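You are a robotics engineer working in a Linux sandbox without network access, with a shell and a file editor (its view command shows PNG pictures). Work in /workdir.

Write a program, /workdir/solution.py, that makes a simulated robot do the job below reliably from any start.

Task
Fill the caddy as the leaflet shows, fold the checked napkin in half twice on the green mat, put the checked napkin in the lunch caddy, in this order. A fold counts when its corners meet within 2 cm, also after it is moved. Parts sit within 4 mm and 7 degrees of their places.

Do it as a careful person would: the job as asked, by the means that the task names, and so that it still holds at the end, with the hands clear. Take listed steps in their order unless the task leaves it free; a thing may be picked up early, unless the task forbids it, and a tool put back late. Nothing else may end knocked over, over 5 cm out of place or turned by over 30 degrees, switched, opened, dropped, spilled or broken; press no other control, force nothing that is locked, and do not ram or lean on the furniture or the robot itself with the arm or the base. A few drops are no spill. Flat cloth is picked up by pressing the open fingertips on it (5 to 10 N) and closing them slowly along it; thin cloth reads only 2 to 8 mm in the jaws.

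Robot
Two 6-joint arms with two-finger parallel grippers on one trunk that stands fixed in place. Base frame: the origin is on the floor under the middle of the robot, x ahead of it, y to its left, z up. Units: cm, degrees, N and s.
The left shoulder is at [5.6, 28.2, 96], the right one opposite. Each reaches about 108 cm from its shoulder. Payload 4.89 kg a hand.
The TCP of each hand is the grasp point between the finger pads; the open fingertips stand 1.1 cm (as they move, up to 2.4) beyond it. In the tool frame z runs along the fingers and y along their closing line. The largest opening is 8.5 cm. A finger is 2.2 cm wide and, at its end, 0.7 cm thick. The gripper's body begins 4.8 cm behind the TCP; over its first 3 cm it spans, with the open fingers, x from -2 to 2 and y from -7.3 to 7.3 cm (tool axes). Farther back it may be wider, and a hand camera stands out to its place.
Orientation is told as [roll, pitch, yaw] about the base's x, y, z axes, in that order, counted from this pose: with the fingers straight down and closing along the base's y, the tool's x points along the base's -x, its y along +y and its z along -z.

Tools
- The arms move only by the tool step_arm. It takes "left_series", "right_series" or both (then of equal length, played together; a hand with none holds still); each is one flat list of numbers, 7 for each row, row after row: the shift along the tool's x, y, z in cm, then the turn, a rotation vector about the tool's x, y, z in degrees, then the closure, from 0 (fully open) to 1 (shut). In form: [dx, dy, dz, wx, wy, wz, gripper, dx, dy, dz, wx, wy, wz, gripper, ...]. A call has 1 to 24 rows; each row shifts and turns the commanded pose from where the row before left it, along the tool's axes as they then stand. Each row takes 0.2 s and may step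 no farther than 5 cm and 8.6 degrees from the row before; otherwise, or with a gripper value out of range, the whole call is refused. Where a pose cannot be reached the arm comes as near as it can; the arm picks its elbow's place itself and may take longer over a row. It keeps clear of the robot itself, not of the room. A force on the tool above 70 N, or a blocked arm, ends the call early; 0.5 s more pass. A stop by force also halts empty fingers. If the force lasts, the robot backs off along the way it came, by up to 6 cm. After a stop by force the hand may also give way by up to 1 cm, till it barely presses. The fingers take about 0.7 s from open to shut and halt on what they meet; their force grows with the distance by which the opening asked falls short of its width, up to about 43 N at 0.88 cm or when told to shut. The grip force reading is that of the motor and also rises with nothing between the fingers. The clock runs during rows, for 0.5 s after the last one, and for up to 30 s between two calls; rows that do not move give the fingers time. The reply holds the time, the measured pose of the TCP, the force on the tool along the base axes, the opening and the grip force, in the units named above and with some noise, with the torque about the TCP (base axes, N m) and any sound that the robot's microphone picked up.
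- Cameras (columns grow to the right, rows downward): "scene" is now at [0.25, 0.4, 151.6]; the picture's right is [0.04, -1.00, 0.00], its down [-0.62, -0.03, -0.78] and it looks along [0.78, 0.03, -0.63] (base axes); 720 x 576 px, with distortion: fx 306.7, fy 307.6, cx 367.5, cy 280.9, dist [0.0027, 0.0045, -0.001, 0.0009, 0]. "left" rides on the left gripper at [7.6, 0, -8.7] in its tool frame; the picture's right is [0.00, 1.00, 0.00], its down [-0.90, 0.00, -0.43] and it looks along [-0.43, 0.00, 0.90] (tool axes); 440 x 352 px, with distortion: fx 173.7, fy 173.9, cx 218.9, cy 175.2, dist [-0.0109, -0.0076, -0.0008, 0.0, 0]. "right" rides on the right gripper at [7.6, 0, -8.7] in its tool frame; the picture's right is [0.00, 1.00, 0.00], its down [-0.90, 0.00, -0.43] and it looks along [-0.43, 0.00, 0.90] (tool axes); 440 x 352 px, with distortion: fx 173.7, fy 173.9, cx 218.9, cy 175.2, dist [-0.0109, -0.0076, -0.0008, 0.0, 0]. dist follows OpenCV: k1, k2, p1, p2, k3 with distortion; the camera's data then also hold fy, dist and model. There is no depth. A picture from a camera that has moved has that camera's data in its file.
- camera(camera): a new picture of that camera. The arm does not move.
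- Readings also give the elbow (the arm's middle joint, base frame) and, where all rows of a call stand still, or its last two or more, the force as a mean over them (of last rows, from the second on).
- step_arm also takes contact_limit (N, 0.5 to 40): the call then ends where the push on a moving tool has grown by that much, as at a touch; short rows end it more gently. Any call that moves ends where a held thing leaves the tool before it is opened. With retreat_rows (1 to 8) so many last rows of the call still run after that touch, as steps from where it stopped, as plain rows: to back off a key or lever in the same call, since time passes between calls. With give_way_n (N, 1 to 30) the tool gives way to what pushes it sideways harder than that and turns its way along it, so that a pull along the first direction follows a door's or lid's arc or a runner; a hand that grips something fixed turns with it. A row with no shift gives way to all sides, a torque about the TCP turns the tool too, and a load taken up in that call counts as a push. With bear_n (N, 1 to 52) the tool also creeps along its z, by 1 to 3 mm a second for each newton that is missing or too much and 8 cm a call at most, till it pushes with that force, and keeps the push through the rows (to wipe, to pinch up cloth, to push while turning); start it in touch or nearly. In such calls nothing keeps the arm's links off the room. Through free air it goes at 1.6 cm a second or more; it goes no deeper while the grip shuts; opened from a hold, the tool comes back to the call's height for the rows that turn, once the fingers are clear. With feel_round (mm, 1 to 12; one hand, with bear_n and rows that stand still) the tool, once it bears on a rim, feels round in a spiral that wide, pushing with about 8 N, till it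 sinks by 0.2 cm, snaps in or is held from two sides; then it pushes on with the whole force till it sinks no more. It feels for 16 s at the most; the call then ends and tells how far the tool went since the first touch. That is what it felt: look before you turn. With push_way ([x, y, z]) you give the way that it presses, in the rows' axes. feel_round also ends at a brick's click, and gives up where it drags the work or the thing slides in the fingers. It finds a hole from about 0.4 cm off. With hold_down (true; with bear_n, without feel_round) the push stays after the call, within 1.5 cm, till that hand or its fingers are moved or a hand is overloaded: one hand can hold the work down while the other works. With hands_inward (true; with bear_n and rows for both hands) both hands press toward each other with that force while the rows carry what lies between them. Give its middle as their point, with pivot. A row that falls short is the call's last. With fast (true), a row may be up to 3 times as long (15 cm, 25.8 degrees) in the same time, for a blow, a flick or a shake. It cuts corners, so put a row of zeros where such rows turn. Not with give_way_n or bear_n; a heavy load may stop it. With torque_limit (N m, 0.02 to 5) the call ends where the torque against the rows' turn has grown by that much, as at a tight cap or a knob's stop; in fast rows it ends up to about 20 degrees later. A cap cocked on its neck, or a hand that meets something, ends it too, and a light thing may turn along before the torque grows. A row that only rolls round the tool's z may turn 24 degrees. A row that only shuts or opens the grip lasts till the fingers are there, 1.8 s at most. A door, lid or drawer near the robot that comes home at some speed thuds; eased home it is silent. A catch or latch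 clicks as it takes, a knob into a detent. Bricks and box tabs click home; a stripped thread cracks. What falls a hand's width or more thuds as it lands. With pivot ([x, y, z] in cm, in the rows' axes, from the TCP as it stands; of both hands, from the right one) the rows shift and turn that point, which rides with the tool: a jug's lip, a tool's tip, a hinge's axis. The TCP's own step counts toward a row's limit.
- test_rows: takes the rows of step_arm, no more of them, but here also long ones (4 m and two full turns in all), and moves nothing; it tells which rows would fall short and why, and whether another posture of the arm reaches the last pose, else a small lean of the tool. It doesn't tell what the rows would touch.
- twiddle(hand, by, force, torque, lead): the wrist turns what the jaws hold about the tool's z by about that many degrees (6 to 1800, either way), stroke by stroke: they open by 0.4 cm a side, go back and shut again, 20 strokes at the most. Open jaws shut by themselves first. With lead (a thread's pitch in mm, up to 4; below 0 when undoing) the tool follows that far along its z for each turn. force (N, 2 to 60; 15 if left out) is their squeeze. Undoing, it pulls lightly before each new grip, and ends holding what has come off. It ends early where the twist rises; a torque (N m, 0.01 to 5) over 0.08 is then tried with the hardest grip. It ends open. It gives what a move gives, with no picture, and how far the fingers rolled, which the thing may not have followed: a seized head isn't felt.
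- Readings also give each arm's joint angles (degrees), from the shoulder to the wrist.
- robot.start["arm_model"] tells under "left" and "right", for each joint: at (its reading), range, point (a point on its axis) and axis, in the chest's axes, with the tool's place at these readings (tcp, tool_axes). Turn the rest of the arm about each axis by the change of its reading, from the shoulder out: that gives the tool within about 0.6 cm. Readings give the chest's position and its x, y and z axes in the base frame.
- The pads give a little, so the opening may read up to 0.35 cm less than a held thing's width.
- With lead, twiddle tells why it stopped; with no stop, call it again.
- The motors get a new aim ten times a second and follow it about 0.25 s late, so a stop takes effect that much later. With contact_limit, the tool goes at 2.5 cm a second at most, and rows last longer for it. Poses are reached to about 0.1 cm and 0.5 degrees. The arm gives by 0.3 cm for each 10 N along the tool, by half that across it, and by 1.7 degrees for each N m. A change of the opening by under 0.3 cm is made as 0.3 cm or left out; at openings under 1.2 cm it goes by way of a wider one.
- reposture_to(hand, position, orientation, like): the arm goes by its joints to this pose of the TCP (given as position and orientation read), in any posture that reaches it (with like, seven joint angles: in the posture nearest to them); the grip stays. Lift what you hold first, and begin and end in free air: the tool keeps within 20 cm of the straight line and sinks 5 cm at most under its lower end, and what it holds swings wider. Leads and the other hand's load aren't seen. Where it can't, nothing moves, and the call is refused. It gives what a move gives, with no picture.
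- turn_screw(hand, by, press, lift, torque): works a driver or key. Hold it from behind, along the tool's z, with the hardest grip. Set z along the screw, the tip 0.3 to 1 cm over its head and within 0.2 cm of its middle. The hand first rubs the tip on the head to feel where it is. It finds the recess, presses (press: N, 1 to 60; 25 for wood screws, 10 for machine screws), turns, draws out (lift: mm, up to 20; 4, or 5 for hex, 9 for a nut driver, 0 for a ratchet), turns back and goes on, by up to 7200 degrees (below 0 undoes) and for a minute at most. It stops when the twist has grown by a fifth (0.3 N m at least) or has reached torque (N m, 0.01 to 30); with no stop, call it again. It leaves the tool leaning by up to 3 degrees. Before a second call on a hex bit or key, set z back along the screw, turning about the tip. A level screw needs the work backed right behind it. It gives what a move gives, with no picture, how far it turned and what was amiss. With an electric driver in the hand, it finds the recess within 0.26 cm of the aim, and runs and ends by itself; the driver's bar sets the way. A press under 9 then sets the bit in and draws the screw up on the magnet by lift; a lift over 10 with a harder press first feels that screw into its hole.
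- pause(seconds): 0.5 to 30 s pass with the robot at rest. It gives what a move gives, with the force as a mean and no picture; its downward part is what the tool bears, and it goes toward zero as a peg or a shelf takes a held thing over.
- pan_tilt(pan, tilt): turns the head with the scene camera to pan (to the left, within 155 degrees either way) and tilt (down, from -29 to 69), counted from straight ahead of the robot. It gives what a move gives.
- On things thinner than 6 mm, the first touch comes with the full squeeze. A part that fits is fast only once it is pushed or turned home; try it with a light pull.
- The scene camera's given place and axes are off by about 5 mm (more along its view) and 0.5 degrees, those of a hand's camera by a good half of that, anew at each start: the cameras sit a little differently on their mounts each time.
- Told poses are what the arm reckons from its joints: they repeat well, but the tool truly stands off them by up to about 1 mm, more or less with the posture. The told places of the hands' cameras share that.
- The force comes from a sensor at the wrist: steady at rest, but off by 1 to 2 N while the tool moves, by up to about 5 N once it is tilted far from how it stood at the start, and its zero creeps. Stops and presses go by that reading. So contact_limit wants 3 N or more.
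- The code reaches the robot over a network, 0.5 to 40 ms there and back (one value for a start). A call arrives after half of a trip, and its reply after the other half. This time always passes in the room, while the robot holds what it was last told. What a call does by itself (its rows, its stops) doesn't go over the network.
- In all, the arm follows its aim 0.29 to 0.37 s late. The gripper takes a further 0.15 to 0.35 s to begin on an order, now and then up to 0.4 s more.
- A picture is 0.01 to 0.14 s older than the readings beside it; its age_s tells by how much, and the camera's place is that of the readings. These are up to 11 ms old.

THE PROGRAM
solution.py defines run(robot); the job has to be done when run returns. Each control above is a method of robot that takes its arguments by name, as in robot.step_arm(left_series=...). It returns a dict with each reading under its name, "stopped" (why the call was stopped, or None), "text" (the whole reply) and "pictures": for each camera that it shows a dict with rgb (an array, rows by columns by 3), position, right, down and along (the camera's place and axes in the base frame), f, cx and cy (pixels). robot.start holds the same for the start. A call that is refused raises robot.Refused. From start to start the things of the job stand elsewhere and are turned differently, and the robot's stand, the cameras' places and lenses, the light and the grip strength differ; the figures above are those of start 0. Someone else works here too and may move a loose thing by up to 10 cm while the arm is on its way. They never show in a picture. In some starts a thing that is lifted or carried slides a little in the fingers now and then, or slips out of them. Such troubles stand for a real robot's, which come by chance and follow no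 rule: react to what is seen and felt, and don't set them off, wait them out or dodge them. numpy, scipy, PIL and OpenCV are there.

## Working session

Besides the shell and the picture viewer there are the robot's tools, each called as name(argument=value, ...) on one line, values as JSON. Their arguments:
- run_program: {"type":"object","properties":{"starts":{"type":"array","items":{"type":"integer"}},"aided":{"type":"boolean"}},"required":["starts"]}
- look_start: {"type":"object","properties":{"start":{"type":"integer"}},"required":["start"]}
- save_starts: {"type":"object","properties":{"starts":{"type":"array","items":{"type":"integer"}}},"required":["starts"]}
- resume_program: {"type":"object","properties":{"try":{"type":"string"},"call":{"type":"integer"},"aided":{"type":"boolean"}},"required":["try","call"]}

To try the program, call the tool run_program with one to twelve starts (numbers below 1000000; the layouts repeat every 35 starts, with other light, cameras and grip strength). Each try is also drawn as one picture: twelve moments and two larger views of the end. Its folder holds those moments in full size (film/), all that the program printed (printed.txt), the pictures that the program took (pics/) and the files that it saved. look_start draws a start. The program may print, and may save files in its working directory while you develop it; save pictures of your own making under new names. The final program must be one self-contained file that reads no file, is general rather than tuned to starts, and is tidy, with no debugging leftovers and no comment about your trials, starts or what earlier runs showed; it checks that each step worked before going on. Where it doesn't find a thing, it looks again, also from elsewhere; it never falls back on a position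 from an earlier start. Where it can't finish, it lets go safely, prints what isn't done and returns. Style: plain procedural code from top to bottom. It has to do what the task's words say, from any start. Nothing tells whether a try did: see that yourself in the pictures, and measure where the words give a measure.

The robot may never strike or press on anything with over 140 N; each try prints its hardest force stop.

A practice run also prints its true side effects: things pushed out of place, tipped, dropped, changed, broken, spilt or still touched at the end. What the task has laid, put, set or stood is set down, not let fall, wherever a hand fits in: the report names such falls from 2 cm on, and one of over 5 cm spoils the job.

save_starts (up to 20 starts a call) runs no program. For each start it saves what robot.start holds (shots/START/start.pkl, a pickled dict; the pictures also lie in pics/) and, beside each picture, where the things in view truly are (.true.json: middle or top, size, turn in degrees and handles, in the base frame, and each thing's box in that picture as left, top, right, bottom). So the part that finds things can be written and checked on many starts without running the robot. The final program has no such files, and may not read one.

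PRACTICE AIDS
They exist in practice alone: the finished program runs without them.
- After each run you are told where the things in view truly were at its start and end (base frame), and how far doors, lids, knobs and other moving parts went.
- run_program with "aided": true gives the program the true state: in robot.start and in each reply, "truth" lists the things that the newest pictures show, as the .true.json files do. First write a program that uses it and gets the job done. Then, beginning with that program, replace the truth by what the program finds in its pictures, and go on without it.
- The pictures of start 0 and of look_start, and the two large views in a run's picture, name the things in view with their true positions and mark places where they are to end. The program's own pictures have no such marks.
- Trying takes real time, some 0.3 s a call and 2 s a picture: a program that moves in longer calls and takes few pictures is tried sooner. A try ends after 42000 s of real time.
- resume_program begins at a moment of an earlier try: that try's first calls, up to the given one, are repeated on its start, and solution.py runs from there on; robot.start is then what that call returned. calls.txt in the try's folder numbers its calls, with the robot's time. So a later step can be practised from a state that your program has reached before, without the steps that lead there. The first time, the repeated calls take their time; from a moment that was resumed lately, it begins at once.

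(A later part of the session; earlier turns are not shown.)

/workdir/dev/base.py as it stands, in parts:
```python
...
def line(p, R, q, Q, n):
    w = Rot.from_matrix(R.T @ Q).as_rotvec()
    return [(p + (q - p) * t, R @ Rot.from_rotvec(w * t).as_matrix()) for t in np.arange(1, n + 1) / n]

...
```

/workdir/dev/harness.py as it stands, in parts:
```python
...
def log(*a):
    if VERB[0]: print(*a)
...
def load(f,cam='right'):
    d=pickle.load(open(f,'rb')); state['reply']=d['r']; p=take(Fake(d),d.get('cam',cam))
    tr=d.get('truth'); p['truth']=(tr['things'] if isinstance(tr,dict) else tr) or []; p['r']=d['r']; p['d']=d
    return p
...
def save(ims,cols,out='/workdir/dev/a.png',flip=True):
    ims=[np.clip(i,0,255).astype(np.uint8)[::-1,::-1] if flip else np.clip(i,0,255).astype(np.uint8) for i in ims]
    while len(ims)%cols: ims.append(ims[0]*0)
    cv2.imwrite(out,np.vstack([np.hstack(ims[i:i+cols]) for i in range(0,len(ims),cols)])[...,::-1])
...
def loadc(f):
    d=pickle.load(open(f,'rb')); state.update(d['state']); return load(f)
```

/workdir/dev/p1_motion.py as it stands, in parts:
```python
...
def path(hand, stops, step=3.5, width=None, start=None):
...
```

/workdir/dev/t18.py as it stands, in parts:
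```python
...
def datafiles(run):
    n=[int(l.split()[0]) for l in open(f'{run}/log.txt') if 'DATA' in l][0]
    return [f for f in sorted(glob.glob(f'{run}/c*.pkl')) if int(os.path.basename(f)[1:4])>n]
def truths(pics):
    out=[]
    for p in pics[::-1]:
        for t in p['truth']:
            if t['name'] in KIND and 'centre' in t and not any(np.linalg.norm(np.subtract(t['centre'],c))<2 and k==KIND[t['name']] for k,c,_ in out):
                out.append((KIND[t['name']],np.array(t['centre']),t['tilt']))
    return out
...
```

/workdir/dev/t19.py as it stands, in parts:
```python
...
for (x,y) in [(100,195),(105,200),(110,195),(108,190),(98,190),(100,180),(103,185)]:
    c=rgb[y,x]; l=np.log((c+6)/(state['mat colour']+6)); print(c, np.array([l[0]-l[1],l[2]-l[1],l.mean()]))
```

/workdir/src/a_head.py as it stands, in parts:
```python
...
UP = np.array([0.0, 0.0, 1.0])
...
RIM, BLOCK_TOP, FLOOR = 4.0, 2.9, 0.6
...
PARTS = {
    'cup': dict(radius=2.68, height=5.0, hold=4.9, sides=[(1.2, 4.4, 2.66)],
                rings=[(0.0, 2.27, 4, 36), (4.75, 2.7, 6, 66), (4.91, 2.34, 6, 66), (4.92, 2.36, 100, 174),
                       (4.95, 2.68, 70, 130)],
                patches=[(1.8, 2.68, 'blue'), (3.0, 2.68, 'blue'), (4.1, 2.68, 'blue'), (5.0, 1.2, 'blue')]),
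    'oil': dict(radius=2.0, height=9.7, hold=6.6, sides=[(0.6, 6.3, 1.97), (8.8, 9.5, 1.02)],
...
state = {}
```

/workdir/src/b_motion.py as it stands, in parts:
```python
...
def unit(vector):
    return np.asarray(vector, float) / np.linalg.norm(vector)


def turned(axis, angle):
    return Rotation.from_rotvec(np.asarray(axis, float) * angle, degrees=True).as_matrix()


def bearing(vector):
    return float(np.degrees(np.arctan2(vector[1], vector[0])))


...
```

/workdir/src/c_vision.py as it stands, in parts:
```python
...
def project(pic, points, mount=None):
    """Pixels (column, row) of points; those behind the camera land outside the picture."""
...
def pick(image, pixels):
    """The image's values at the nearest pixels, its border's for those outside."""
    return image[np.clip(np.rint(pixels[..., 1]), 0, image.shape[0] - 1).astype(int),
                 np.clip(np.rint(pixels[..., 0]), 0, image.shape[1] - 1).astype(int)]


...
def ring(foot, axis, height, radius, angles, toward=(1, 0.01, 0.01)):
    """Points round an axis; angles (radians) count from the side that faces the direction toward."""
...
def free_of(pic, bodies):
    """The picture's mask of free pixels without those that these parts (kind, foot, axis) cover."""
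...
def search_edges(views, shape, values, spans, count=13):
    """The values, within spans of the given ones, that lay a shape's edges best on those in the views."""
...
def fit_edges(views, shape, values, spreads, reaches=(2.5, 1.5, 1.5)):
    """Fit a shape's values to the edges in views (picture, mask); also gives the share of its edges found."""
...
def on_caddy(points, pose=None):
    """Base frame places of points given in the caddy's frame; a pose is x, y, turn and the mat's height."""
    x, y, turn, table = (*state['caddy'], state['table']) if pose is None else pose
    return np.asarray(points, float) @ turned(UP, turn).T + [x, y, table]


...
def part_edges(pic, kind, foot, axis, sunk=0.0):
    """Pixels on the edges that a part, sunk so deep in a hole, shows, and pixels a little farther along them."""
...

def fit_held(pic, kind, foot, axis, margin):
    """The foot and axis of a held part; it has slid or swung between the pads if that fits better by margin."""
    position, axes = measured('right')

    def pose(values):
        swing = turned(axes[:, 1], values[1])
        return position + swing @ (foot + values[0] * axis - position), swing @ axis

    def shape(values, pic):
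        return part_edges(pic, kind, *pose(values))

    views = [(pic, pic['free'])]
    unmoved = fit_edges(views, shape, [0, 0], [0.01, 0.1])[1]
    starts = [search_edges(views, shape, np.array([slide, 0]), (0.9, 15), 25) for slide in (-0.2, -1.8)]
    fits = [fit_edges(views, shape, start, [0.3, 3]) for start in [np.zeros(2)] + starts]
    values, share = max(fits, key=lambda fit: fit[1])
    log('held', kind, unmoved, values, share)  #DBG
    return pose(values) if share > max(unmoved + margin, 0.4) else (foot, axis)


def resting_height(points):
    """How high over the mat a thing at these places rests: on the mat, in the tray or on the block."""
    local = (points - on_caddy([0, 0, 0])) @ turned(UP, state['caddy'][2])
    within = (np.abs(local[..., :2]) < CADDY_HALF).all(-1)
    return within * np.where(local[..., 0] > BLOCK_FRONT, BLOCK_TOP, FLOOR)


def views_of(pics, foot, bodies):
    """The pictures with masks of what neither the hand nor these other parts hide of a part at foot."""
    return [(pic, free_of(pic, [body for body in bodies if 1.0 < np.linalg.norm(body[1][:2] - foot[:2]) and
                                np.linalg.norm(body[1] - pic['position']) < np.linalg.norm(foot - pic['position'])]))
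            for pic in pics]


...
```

View /workdir/dev/a.png

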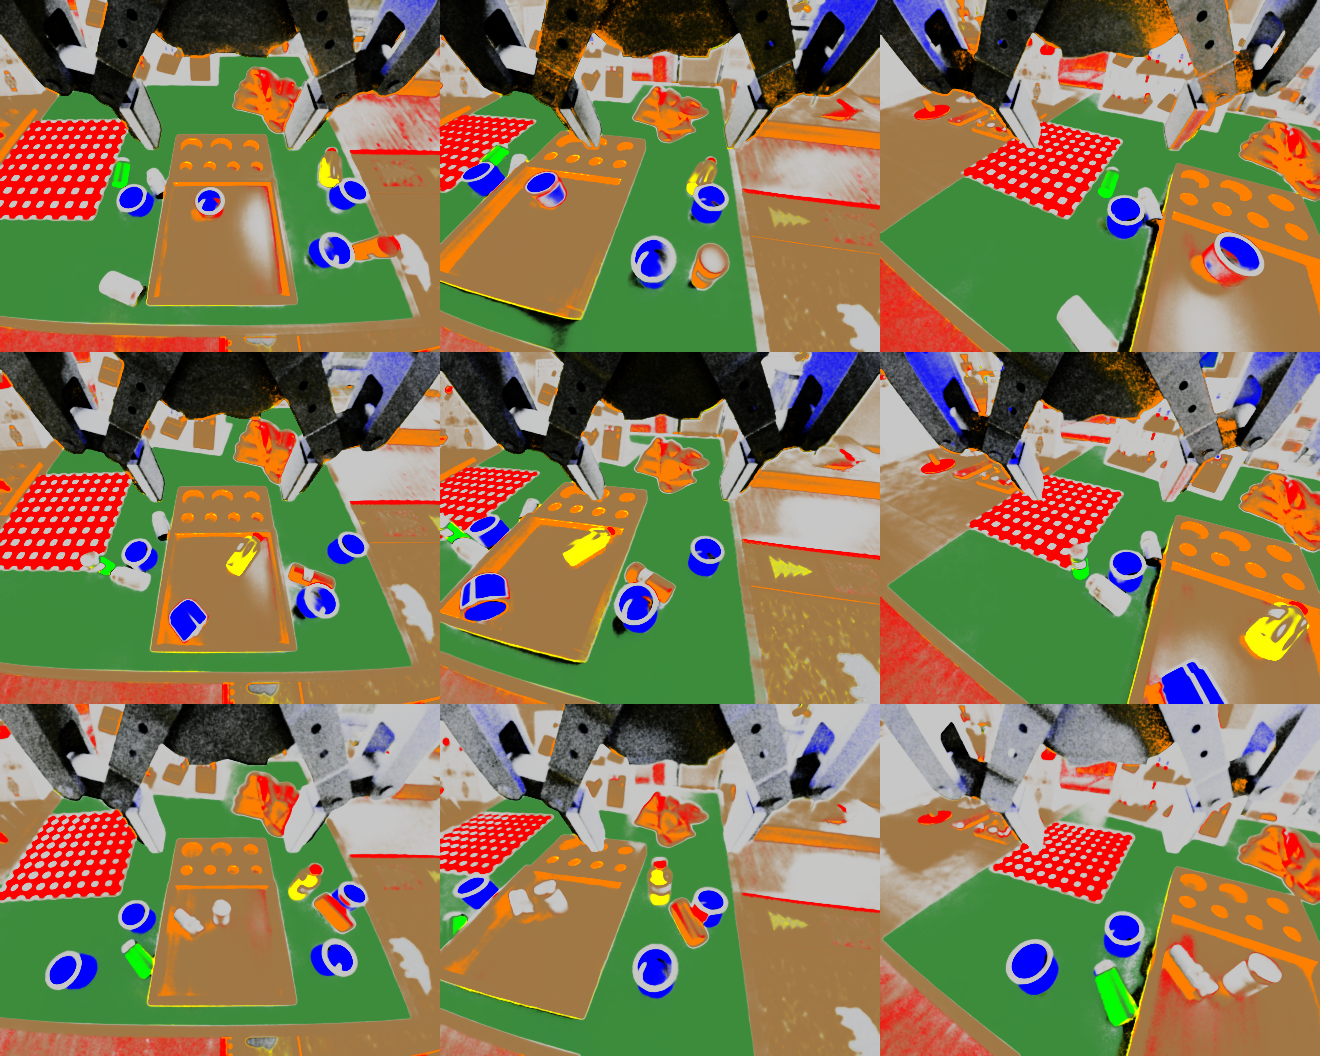

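```bash
cd /workdir && python - <<'E'
s=open('src/c_vision.py').read()
s=s.replace('''def fit_held(pic''','''def fit_fallen(views, kind, middle, axis):
    """Refine the foot and axis of a part that lies or leans; also gives the share of its edges found."""
    across = unit(np.cross(axis, [0.001, 0, 1]))

    def pose(values):
        leaned = unit(axis + values[3] * across + values[4] * np.cross(across, axis))
        return middle + values[:3] - leaned * PARTS[kind]['height'] / 2, leaned

    def shape(values, pic):
        return part_edges(pic, kind, *pose(values))

    start = search_edges(views, shape, np.zeros(5), (0.9, 0.9, 0.45, 0.27, 0.2), 7)
    values, share = fit_edges(views, shape, start, [1, 1, 0.5, 0.3, 0.3])
    return (*pose(values), share)


def fit_held(pic''')
open('src/c_vision.py','w').write(s)
E
cat > dev/t20.py <<'E'
__name__='x'
exec(open('/workdir/dev/t18.py').read())
from multiprocessing import Pool
def job(run):
    fs=datafiles(run) if '026' not in run else sorted(glob.glob(run+'/c0[45]*.pkl'))[:8]
    pics=[loadc(f) for f in fs]
    out=[];txt=[]
    for k,c,tilt in truths(pics):
        if c[2]<70: continue
        if tilt<5: out.append((k,c-UP*PARTS[k]['height']/2,UP)); continue
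        res=[]
        views=[(p,p['free']) for p in pics[:5]]
        t=time.time()
        for yaw in range(0,360,20):
            a=turned(UP,yaw)@[np.sin(np.radians(tilt)),0,np.cos(np.radians(tilt))]
            f,a,sh=fit_fallen(views,k,c,a); res.append((sh,f,a))
        res.sort(key=lambda r:-r[0]); sh,f,a=res[0]
        opp=max([r[0] for r in res if r[2]@a<0]); 
        txt.append(f"{run} {k} {c} tilt {tilt} share {sh:.2f} opp {opp:.2f} err {f+a*PARTS[k]['height']/2-c} tilt {np.degrees(np.arccos(a[2])):.0f} yaw {bearing(a):.0f} n_conv {sum(r[2]@a>0.99 for r in res)} t {(time.time()-t)/18:.2f}")
        out.append((k,f,a))
    pickle.dump((fs,out),open(f"dev/moments/lying_{os.path.basename(run)}.pkl",'wb'))
    return txt
with Pool(4) as P:
    for t in P.map(job,sys.argv[1:]): print('\n'.join(t))
E
nproc; python dev/t20.py runs/028_start40* runs/026_start43
```

```text
2Traceback (most recent call last):
  File "/workdir/dev/t20.py", line 24, in <module>
    for t in P.map(job,sys.argv[1:]): print('\n'.join(t))
             ~~~~~^^^^^^^^^^^^^^^^^^
    return self._map_async(func, iterable, mapstar, chunksize).get()
           ~~~~~~~~~~~~~~~~~~~~~~~~~~~~~~~~~~~~~~~~~~~~~~~~~~~~~~~^^
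    raise self._value
    put(task)
    ~~~^^^^^^
    self._send_bytes(_ForkingPickler.dumps(obj))
                     ~~~~~~~~~~~~~~~~~~~~~^^^^^
    cls(buf, protocol).dump(obj)
    ~~~~~~~~~~~~~~~~~~~~~~~^^^^^
_pickle.PicklingError: Can't pickle <function job at 0x7f1c01a93740>: import of module 'x' failed
```

```bash
cd /workdir && python - <<'E'
s=open('dev/t20.py').read()
s=s.replace('''with Pool(4) as P:
    for t in P.map(job,sys.argv[1:]): print('\\n'.join(t))''','''for r in sys.argv[1:]: print('\\n'.join(job(r)))''')
open('dev/t20.py','w').write(s)
E
python dev/t20.py runs/028_start40* runs/026_start43
```

```text
runs/028_start401 salt [64.9  3.4 75.6] tilt 89 share 0.79 opp 0.68 err [ 0.02 -0.02 -0.04] tilt 91 yaw -109 n_conv 2 t 0.48
runs/028_start401 pepper [84.8  1.3 75.6] tilt 89 share 0.51 opp 0.46 err [-0.05 -0.06 -0.14] tilt 91 yaw 30 n_conv 2 t 0.51
runs/028_start401 dill [87.6 10.2 75.6] tilt 89 share 0.66 opp 0.60 err [ 0.16  0.01 -0.01] tilt 87 yaw 5 n_conv 1 t 0.50
runs/028_start401 oil [ 89.3 -39.   76. ] tilt 90 share 0.69 opp 0.58 err [-0.09  0.08 -0.03] tilt 89 yaw -19 n_conv 3 t 0.49
runs/028_start402 salt [67.7 -7.3 76.2] tilt 89 share 0.76 opp 0.63 err [ 0.11  0.   -0.08] tilt 91 yaw -140 n_conv 3 t 0.48
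runs/028_start402 dill [84.  14.7 75.6] tilt 89 share 0.68 opp 0.63 err [-0.01 -0.11 -0.09] tilt 91 yaw 47 n_conv 1 t 0.50
runs/028_start402 matches [ 67.7 -18.9  76.2] tilt 89 share 0.71 opp 0.64 err [ 0.11  0.03 -0.05] tilt 92 yaw 98 n_conv 3 t 0.47
runs/028_start403 salt [74.9 15.5 75.6] tilt 89 share 0.74 opp 0.70 err [-0.09  0.1  -0.08] tilt 87 yaw 75 n_conv 3 t 0.43
runs/028_start403 pepper [87.2 11.4 75.6] tilt 89 share 0.57 opp 0.55 err [-0.22  0.07 -0.2 ] tilt 92 yaw 21 n_conv 3 t 0.42
runs/028_start403 matches [ 74.7 -20.4  75.6] tilt 89 share 0.56 opp 0.48 err [-0.07  0.09 -0.14] tilt 91 yaw -114 n_conv 2 t 0.42
runs/028_start403 oil [79.9 -7.9 76.6] tilt 90 share 0.72 opp 0.47 err [-0.05  0.21 -0.22] tilt 89 yaw -37 n_conv 3 t 0.52
runs/028_start403 cup [67.5  2.9 77.3] tilt 90 share 0.59 opp 0.43 err [-0.24 -0.02 -0.16] tilt 89 yaw -135 n_conv 3 t 0.56

runs/028_start405 pepper [76.2 -6.3 76.2] tilt 89 share 0.61 opp 0.51 err [-0.04 -0.16 -0.04] tilt 89 yaw -130 n_conv 2 t 0.50
runs/028_start405 dill [69.7  2.2 75.6] tilt 89 share 0.47 opp 0.44 err [-0.76 -0.92 -0.01] tilt 94 yaw -130 n_conv 2 t 0.51
runs/028_start405 matches [ 78.5 -36.5  75.6] tilt 89 share 0.64 opp 0.63 err [-0.23  0.07  0.25] tilt 88 yaw -152 n_conv 4 t 0.41
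runs/026_start43 cup [ 74.3 -42.2  77.1] tilt 62 share 0.56 opp 0.44 err [ 0.14 -0.23 -0.14] tilt 60 yaw -119 n_conv 3 t 0.53
```

```bash
cd /workdir && cat > dev/t21.py <<'E'
__name__='x'
exec(open('/workdir/dev/t18.py').read())
ims=[]
for f in sorted(glob.glob('dev/moments/lying_*.pkl')):
    fs,bodies=pickle.load(open(f,'rb'))
    pics=None
    for k,foot,a in bodies:
        if a[2]>0.9 or k in ('oil',): continue
        pics=pics or [loadc(x) for x in fs]
        mid=foot+a*PARTS[k]['height']/2
        def good(p):
            e=part_edges(p,k,foot,a)[0]
            return (pick(p['free'],e).mean()>0.95)/np.linalg.norm(p['position']-mid)
        for p in sorted(pics,key=good)[::-1][:2]:
            # rectified strip along the axis
            t=unit(p['position']-mid); front=unit(t-a*(t@a)); side=np.cross(a,front)
            h,w=np.meshgrid(np.linspace(8.6,-1,200),np.linspace(-2.2,2.2,92)*PARTS[k]['radius']/1.56,indexing='ij')
            pts=foot+h[...,None]*a+w[...,None]*side+np.sqrt(np.maximum(PARTS[k]['radius']**2-w**2,0))[...,None]*front
            px=project(p,pts).astype(np.float32)
            ims.append(cv2.remap(p['rgb'],px[...,0],px[...,1],cv2.INTER_CUBIC))
save(ims,14,flip=False)
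E
python dev/t21.py
```

```text
(no output)
```

View /workdir/dev/a.png

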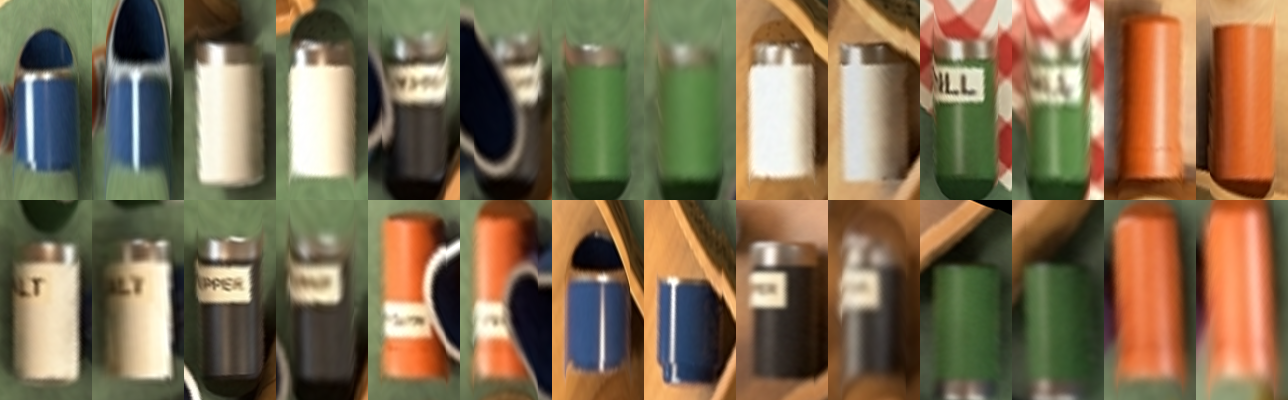

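```bash
cd /workdir && cat > dev/t22.py <<'E'
__name__='x'
exec(open('/workdir/dev/t18.py').read())
W=np.full((900,1200,3),255,np.uint8); row=0
for f in sorted(glob.glob('dev/moments/lying_028*.pkl')):
    fs,bodies=pickle.load(open(f,'rb'))
    pics=None
    for k,foot,a in bodies:
        if k!='matches': continue
        pics=pics or [loadc(x) for x in fs]
        if a[2]<0.5: foot,a=foot+a*7.6,-a
        mid=foot+a*3.8
        def good(p):
            e=part_edges(p,k,foot,a)[0]; t=p['position']-mid
            return (pick(p['free'],e).mean()>0.95)*np.linalg.norm(np.cross(unit(t),a))/np.linalg.norm(t)
        for j,p in enumerate(sorted(pics,key=good)[::-1][:3]):
            hs=np.arange(-0.5,8.1,0.05)
            pts=np.array([ring(foot,a,h,1.56,np.radians(np.linspace(-45,45,15)),p['position']-mid) for h in hs])
            px=project(p,pts).astype(np.float32)
            v=cv2.remap(p['rgb'],px[...,0],px[...,1],cv2.INTER_CUBIC).mean(1)
            l=np.log(v+6); l=l-np.median(l,0)
            for c,col in enumerate(((255,0,0),(0,160,0),(0,0,255))):
                cv2.polylines(W,[np.stack([j*400+20+(hs+0.5)*42,row*150+75-np.clip(l[:,c],-.3,.3)*240],1).astype(np.int32)],False,col)
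            for h in (0,1.65,5.95,7.6): cv2.line(W,(int(j*400+20+(h+.5)*42),row*150+5),(int(j*400+20+(h+.5)*42),row*150+145),(180,180,180))
            cv2.putText(W,f"{f[-7:-4]} {'lying' if a[2]<.5 else 'up'} {1/good(p):.0f}",(j*400+30,row*150+15),0,0.45,(0,0,0))
        row+=1
save([W],1,flip=False)
E
python dev/t22.py
```

```text
(no output)
```

View /workdir/dev/a.png

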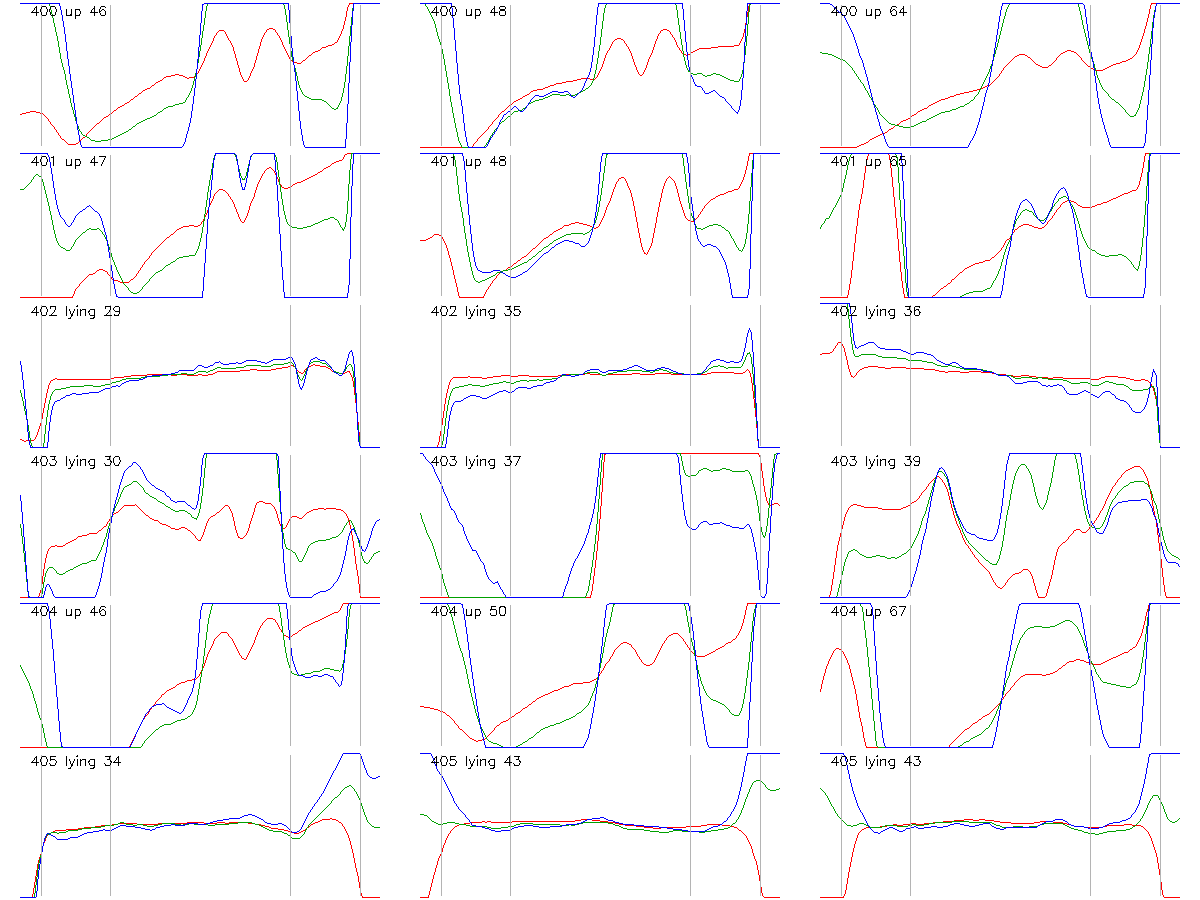

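```bash
cd /workdir && cat > dev/t23.py <<'E'
__name__='x'
exec(open('/workdir/dev/t18.py').read())
S={}
def shade(p):
    l=np.log((cv2.GaussianBlur(p['rgb'],(0,0),0.6)+6)/(p['matc']+6)); return np.stack([l[...,0]-l[...,1],l[...,2]-l[...,1],l.mean(-1)],-1)
for f in sorted(glob.glob('dev/moments/lying_*.pkl')):
    fs,bodies=pickle.load(open(f,'rb'))
    B=[]
    for k,foot,a in bodies:
        if a[2]<0.5 and (k=='matches' or (k=='dill' and '405' in f)):
            foot,a=foot+a*PARTS[k]['height'],-a
            if k=='dill': foot=np.array([69.7,2.2,75.6])-a*3.35
        B.append((k,foot,a))
    pickle.dump((fs,B),open(f.replace('lying_','lyingok_'),'wb'))
    for x in fs:
        p=loadc(x); p['matc']=state['mat colour']; sh=shade(p)
        for k,foot,a in B:
            free=views_of([p],foot,B)[0][1]; t=p['position']-foot
            if np.linalg.norm(np.cross(unit(t),a))<0.45 or np.linalg.norm(t)>45: continue
            pts=np.concatenate([ring(foot,a,h,r,np.linspace(-.8,.8,7),t) for h,r,c in PARTS[k]['patches'][:3] if h<4.5 and h>1]); px=project(p,pts)
            ok=pick(free,px)>0
            intray=resting_height(foot+a*2)>0
            S.setdefault((k,'lying' if a[2]<.9 else 'up','tray' if intray else 'mat'),[]).append(pick(sh,px)[ok])
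        g=on_caddy([(x,y,FLOOR) for x in np.arange(-13,2) for y in np.arange(-7,8)]+[(x,y,BLOCK_TOP) for x in (5,10.5,17) for y in np.arange(-10,10)]); px=project(p,g)
        S.setdefault(('wood','',''),[]).append(pick(sh,px)[pick(free_of(p,B),px)>0])
S={k:np.concatenate(v) for k,v in S.items()}
pickle.dump(S,open('dev/moments/colours.pkl','wb'))
for k,v in sorted(S.items()):
    o=np.argsort(v[:,2]); parts=np.array_split(v[o],5)
    print(k,len(v),' '.join(f"({np.median(q[:,0]):.2f}±{q[:,0].std():.2f},{np.median(q[:,1]):.2f}±{q[:,1].std():.2f},{np.median(q[:,2]):.2f})" for q in parts))
E
python dev/t23.py
```

```text
('cup', 'lying', 'mat') 84 (-0.23±0.04,0.63±0.08,-0.88) (-0.21±0.05,0.69±0.03,-0.56) (-0.27±0.04,0.72±0.02,-0.39) (-0.27±0.04,0.73±0.03,-0.24) (-0.11±0.14,0.65±0.15,-0.09)
('cup', 'lying', 'tray') 112 (-0.07±0.18,0.67±0.14,-0.73) (-0.23±0.15,0.72±0.06,-0.43) (-0.21±0.14,0.72±0.05,-0.37) (-0.14±0.09,0.67±0.06,-0.29) (0.03±0.10,0.45±0.11,0.14)
('cup', 'up', 'mat') 1377 (-0.21±0.12,0.37±0.12,-1.31) (-0.20±0.09,0.38±0.13,-1.16) (-0.19±0.12,0.42±0.14,-1.04) (-0.16±0.15,0.45±0.16,-0.91) (-0.15±0.22,0.49±0.18,-0.67)
('cup', 'up', 'tray') 239 (0.35±0.14,0.29±0.18,-1.11) (0.37±0.12,0.29±0.19,-0.92) (0.37±0.11,0.30±0.18,-0.78) (0.31±0.13,0.40±0.19,-0.65) (0.43±0.16,0.32±0.32,-0.46)
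('dill', 'lying', 'mat') 181 (-0.18±0.08,-0.31±0.07,-0.56) (-0.15±0.07,-0.27±0.04,-0.37) (-0.14±0.07,-0.26±0.06,-0.24) (-0.14±0.05,-0.20±0.07,-0.13) (-0.03±0.14,-0.11±0.11,-0.03)
('dill', 'up', 'mat') 181 (-0.26±0.06,-0.43±0.13,-1.68) (-0.21±0.05,-0.42±0.07,-1.42) (-0.22±0.06,-0.42±0.06,-1.28) (-0.24±0.05,-0.37±0.06,-1.15) (-0.16±0.09,-0.28±0.08,-0.93)
('matches', 'lying', 'mat') 113 (0.91±0.23,-0.45±0.43,-0.47) (0.89±0.03,-0.44±0.12,-0.19) (0.77±0.10,-0.23±0.13,0.08) (0.69±0.07,-0.17±0.08,0.18) (0.61±0.15,-0.04±0.13,0.29)
('matches', 'lying', 'tray') 70 (1.04±0.04,-0.88±0.18,-0.97) (0.96±0.03,-0.72±0.12,-0.41) (0.78±0.07,-0.40±0.08,-0.09) (0.66±0.06,-0.22±0.06,0.08) (0.56±0.06,-0.05±0.06,0.25)
('matches', 'up', 'mat') 118 (0.82±0.04,-0.59±0.07,-1.15) (0.84±0.07,-0.57±0.09,-1.01) (0.86±0.08,-0.53±0.13,-0.91) (0.85±0.09,-0.53±0.14,-0.79) (0.66±0.15,-0.34±0.19,-0.59)
('oil', 'lying', 'mat') 34 (0.37±0.02,-0.80±0.19,0.11) (0.31±0.03,-0.57±0.16,0.22) (0.29±0.02,-0.58±0.07,0.29) (0.23±0.03,-0.36±0.08,0.39) (0.18±0.02,0.11±0.14,0.56)
('oil', 'lying', 'tray') 98 (0.53±0.09,-1.42±0.21,-0.57) (0.42±0.03,-1.18±0.10,-0.10) (0.38±0.04,-0.88±0.16,0.09) (0.34±0.03,-0.63±0.13,0.24) (0.25±0.06,-0.27±0.15,0.39)
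('oil', 'up', 'mat') 304 (0.33±0.11,-1.01±0.26,-1.15) (0.30±0.13,-0.73±0.29,-0.96) (0.28±0.08,-0.70±0.24,-0.84) (0.28±0.11,-0.58±0.24,-0.72) (0.26±0.11,-0.50±0.24,-0.47)
('pepper', 'lying', 'mat') 96 (0.26±0.03,0.17±0.06,-0.89) (0.26±0.03,0.21±0.05,-0.64) (0.24±0.02,0.22±0.03,-0.58) (0.25±0.03,0.23±0.04,-0.50) (0.23±0.04,0.25±0.04,-0.36)
('pepper', 'lying', 'tray') 70 (0.43±0.07,-0.00±0.11,-1.37) (0.30±0.09,0.18±0.13,-0.93) (0.24±0.06,0.17±0.04,-0.65) (0.27±0.04,0.18±0.05,-0.46) (0.19±0.03,0.18±0.04,0.05)
('pepper', 'up', 'mat') 114 (0.20±0.17,-0.12±0.09,-1.94) (0.09±0.11,-0.09±0.06,-1.69) (0.07±0.11,-0.05±0.06,-1.53) (-0.00±0.15,-0.07±0.08,-1.36) (0.06±0.18,-0.05±0.14,-1.22)
('salt', 'lying', 'mat') 112 (0.26±0.02,0.08±0.05,0.19) (0.25±0.02,0.15±0.03,0.47) (0.22±0.03,0.17±0.02,0.58) (0.20±0.03,0.20±0.04,0.66) (0.17±0.02,0.25±0.03,0.79)
('salt', 'lying', 'tray') 65 (0.30±0.06,0.10±0.05,0.23) (0.16±0.03,0.20±0.03,0.54) (0.16±0.02,0.24±0.02,0.58) (0.15±0.00,0.28±0.01,0.63) (0.16±0.01,0.30±0.02,0.67)
('salt', 'up', 'mat') 84 (0.18±0.03,0.01±0.04,-0.50) (0.19±0.02,0.03±0.04,-0.37) (0.21±0.03,0.07±0.04,-0.26) (0.22±0.02,0.09±0.03,-0.11) (0.19±0.02,0.15±0.03,0.06)
('salt', 'up', 'tray') 84 (0.39±0.04,0.02±0.04,-0.02) (0.30±0.03,0.12±0.04,0.17) (0.29±0.03,0.14±0.03,0.30) (0.25±0.02,0.17±0.02,0.42) (0.22±0.01,0.20±0.01,0.57)
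('wood', '', '') 10988 (0.52±0.04,-0.32±0.10,0.04) (0.49±0.03,-0.30±0.08,0.16) (0.47±0.04,-0.23±0.07,0.24) (0.44±0.05,-0.16±0.06,0.32) (0.39±0.07,-0.04±0.09,0.46)
```

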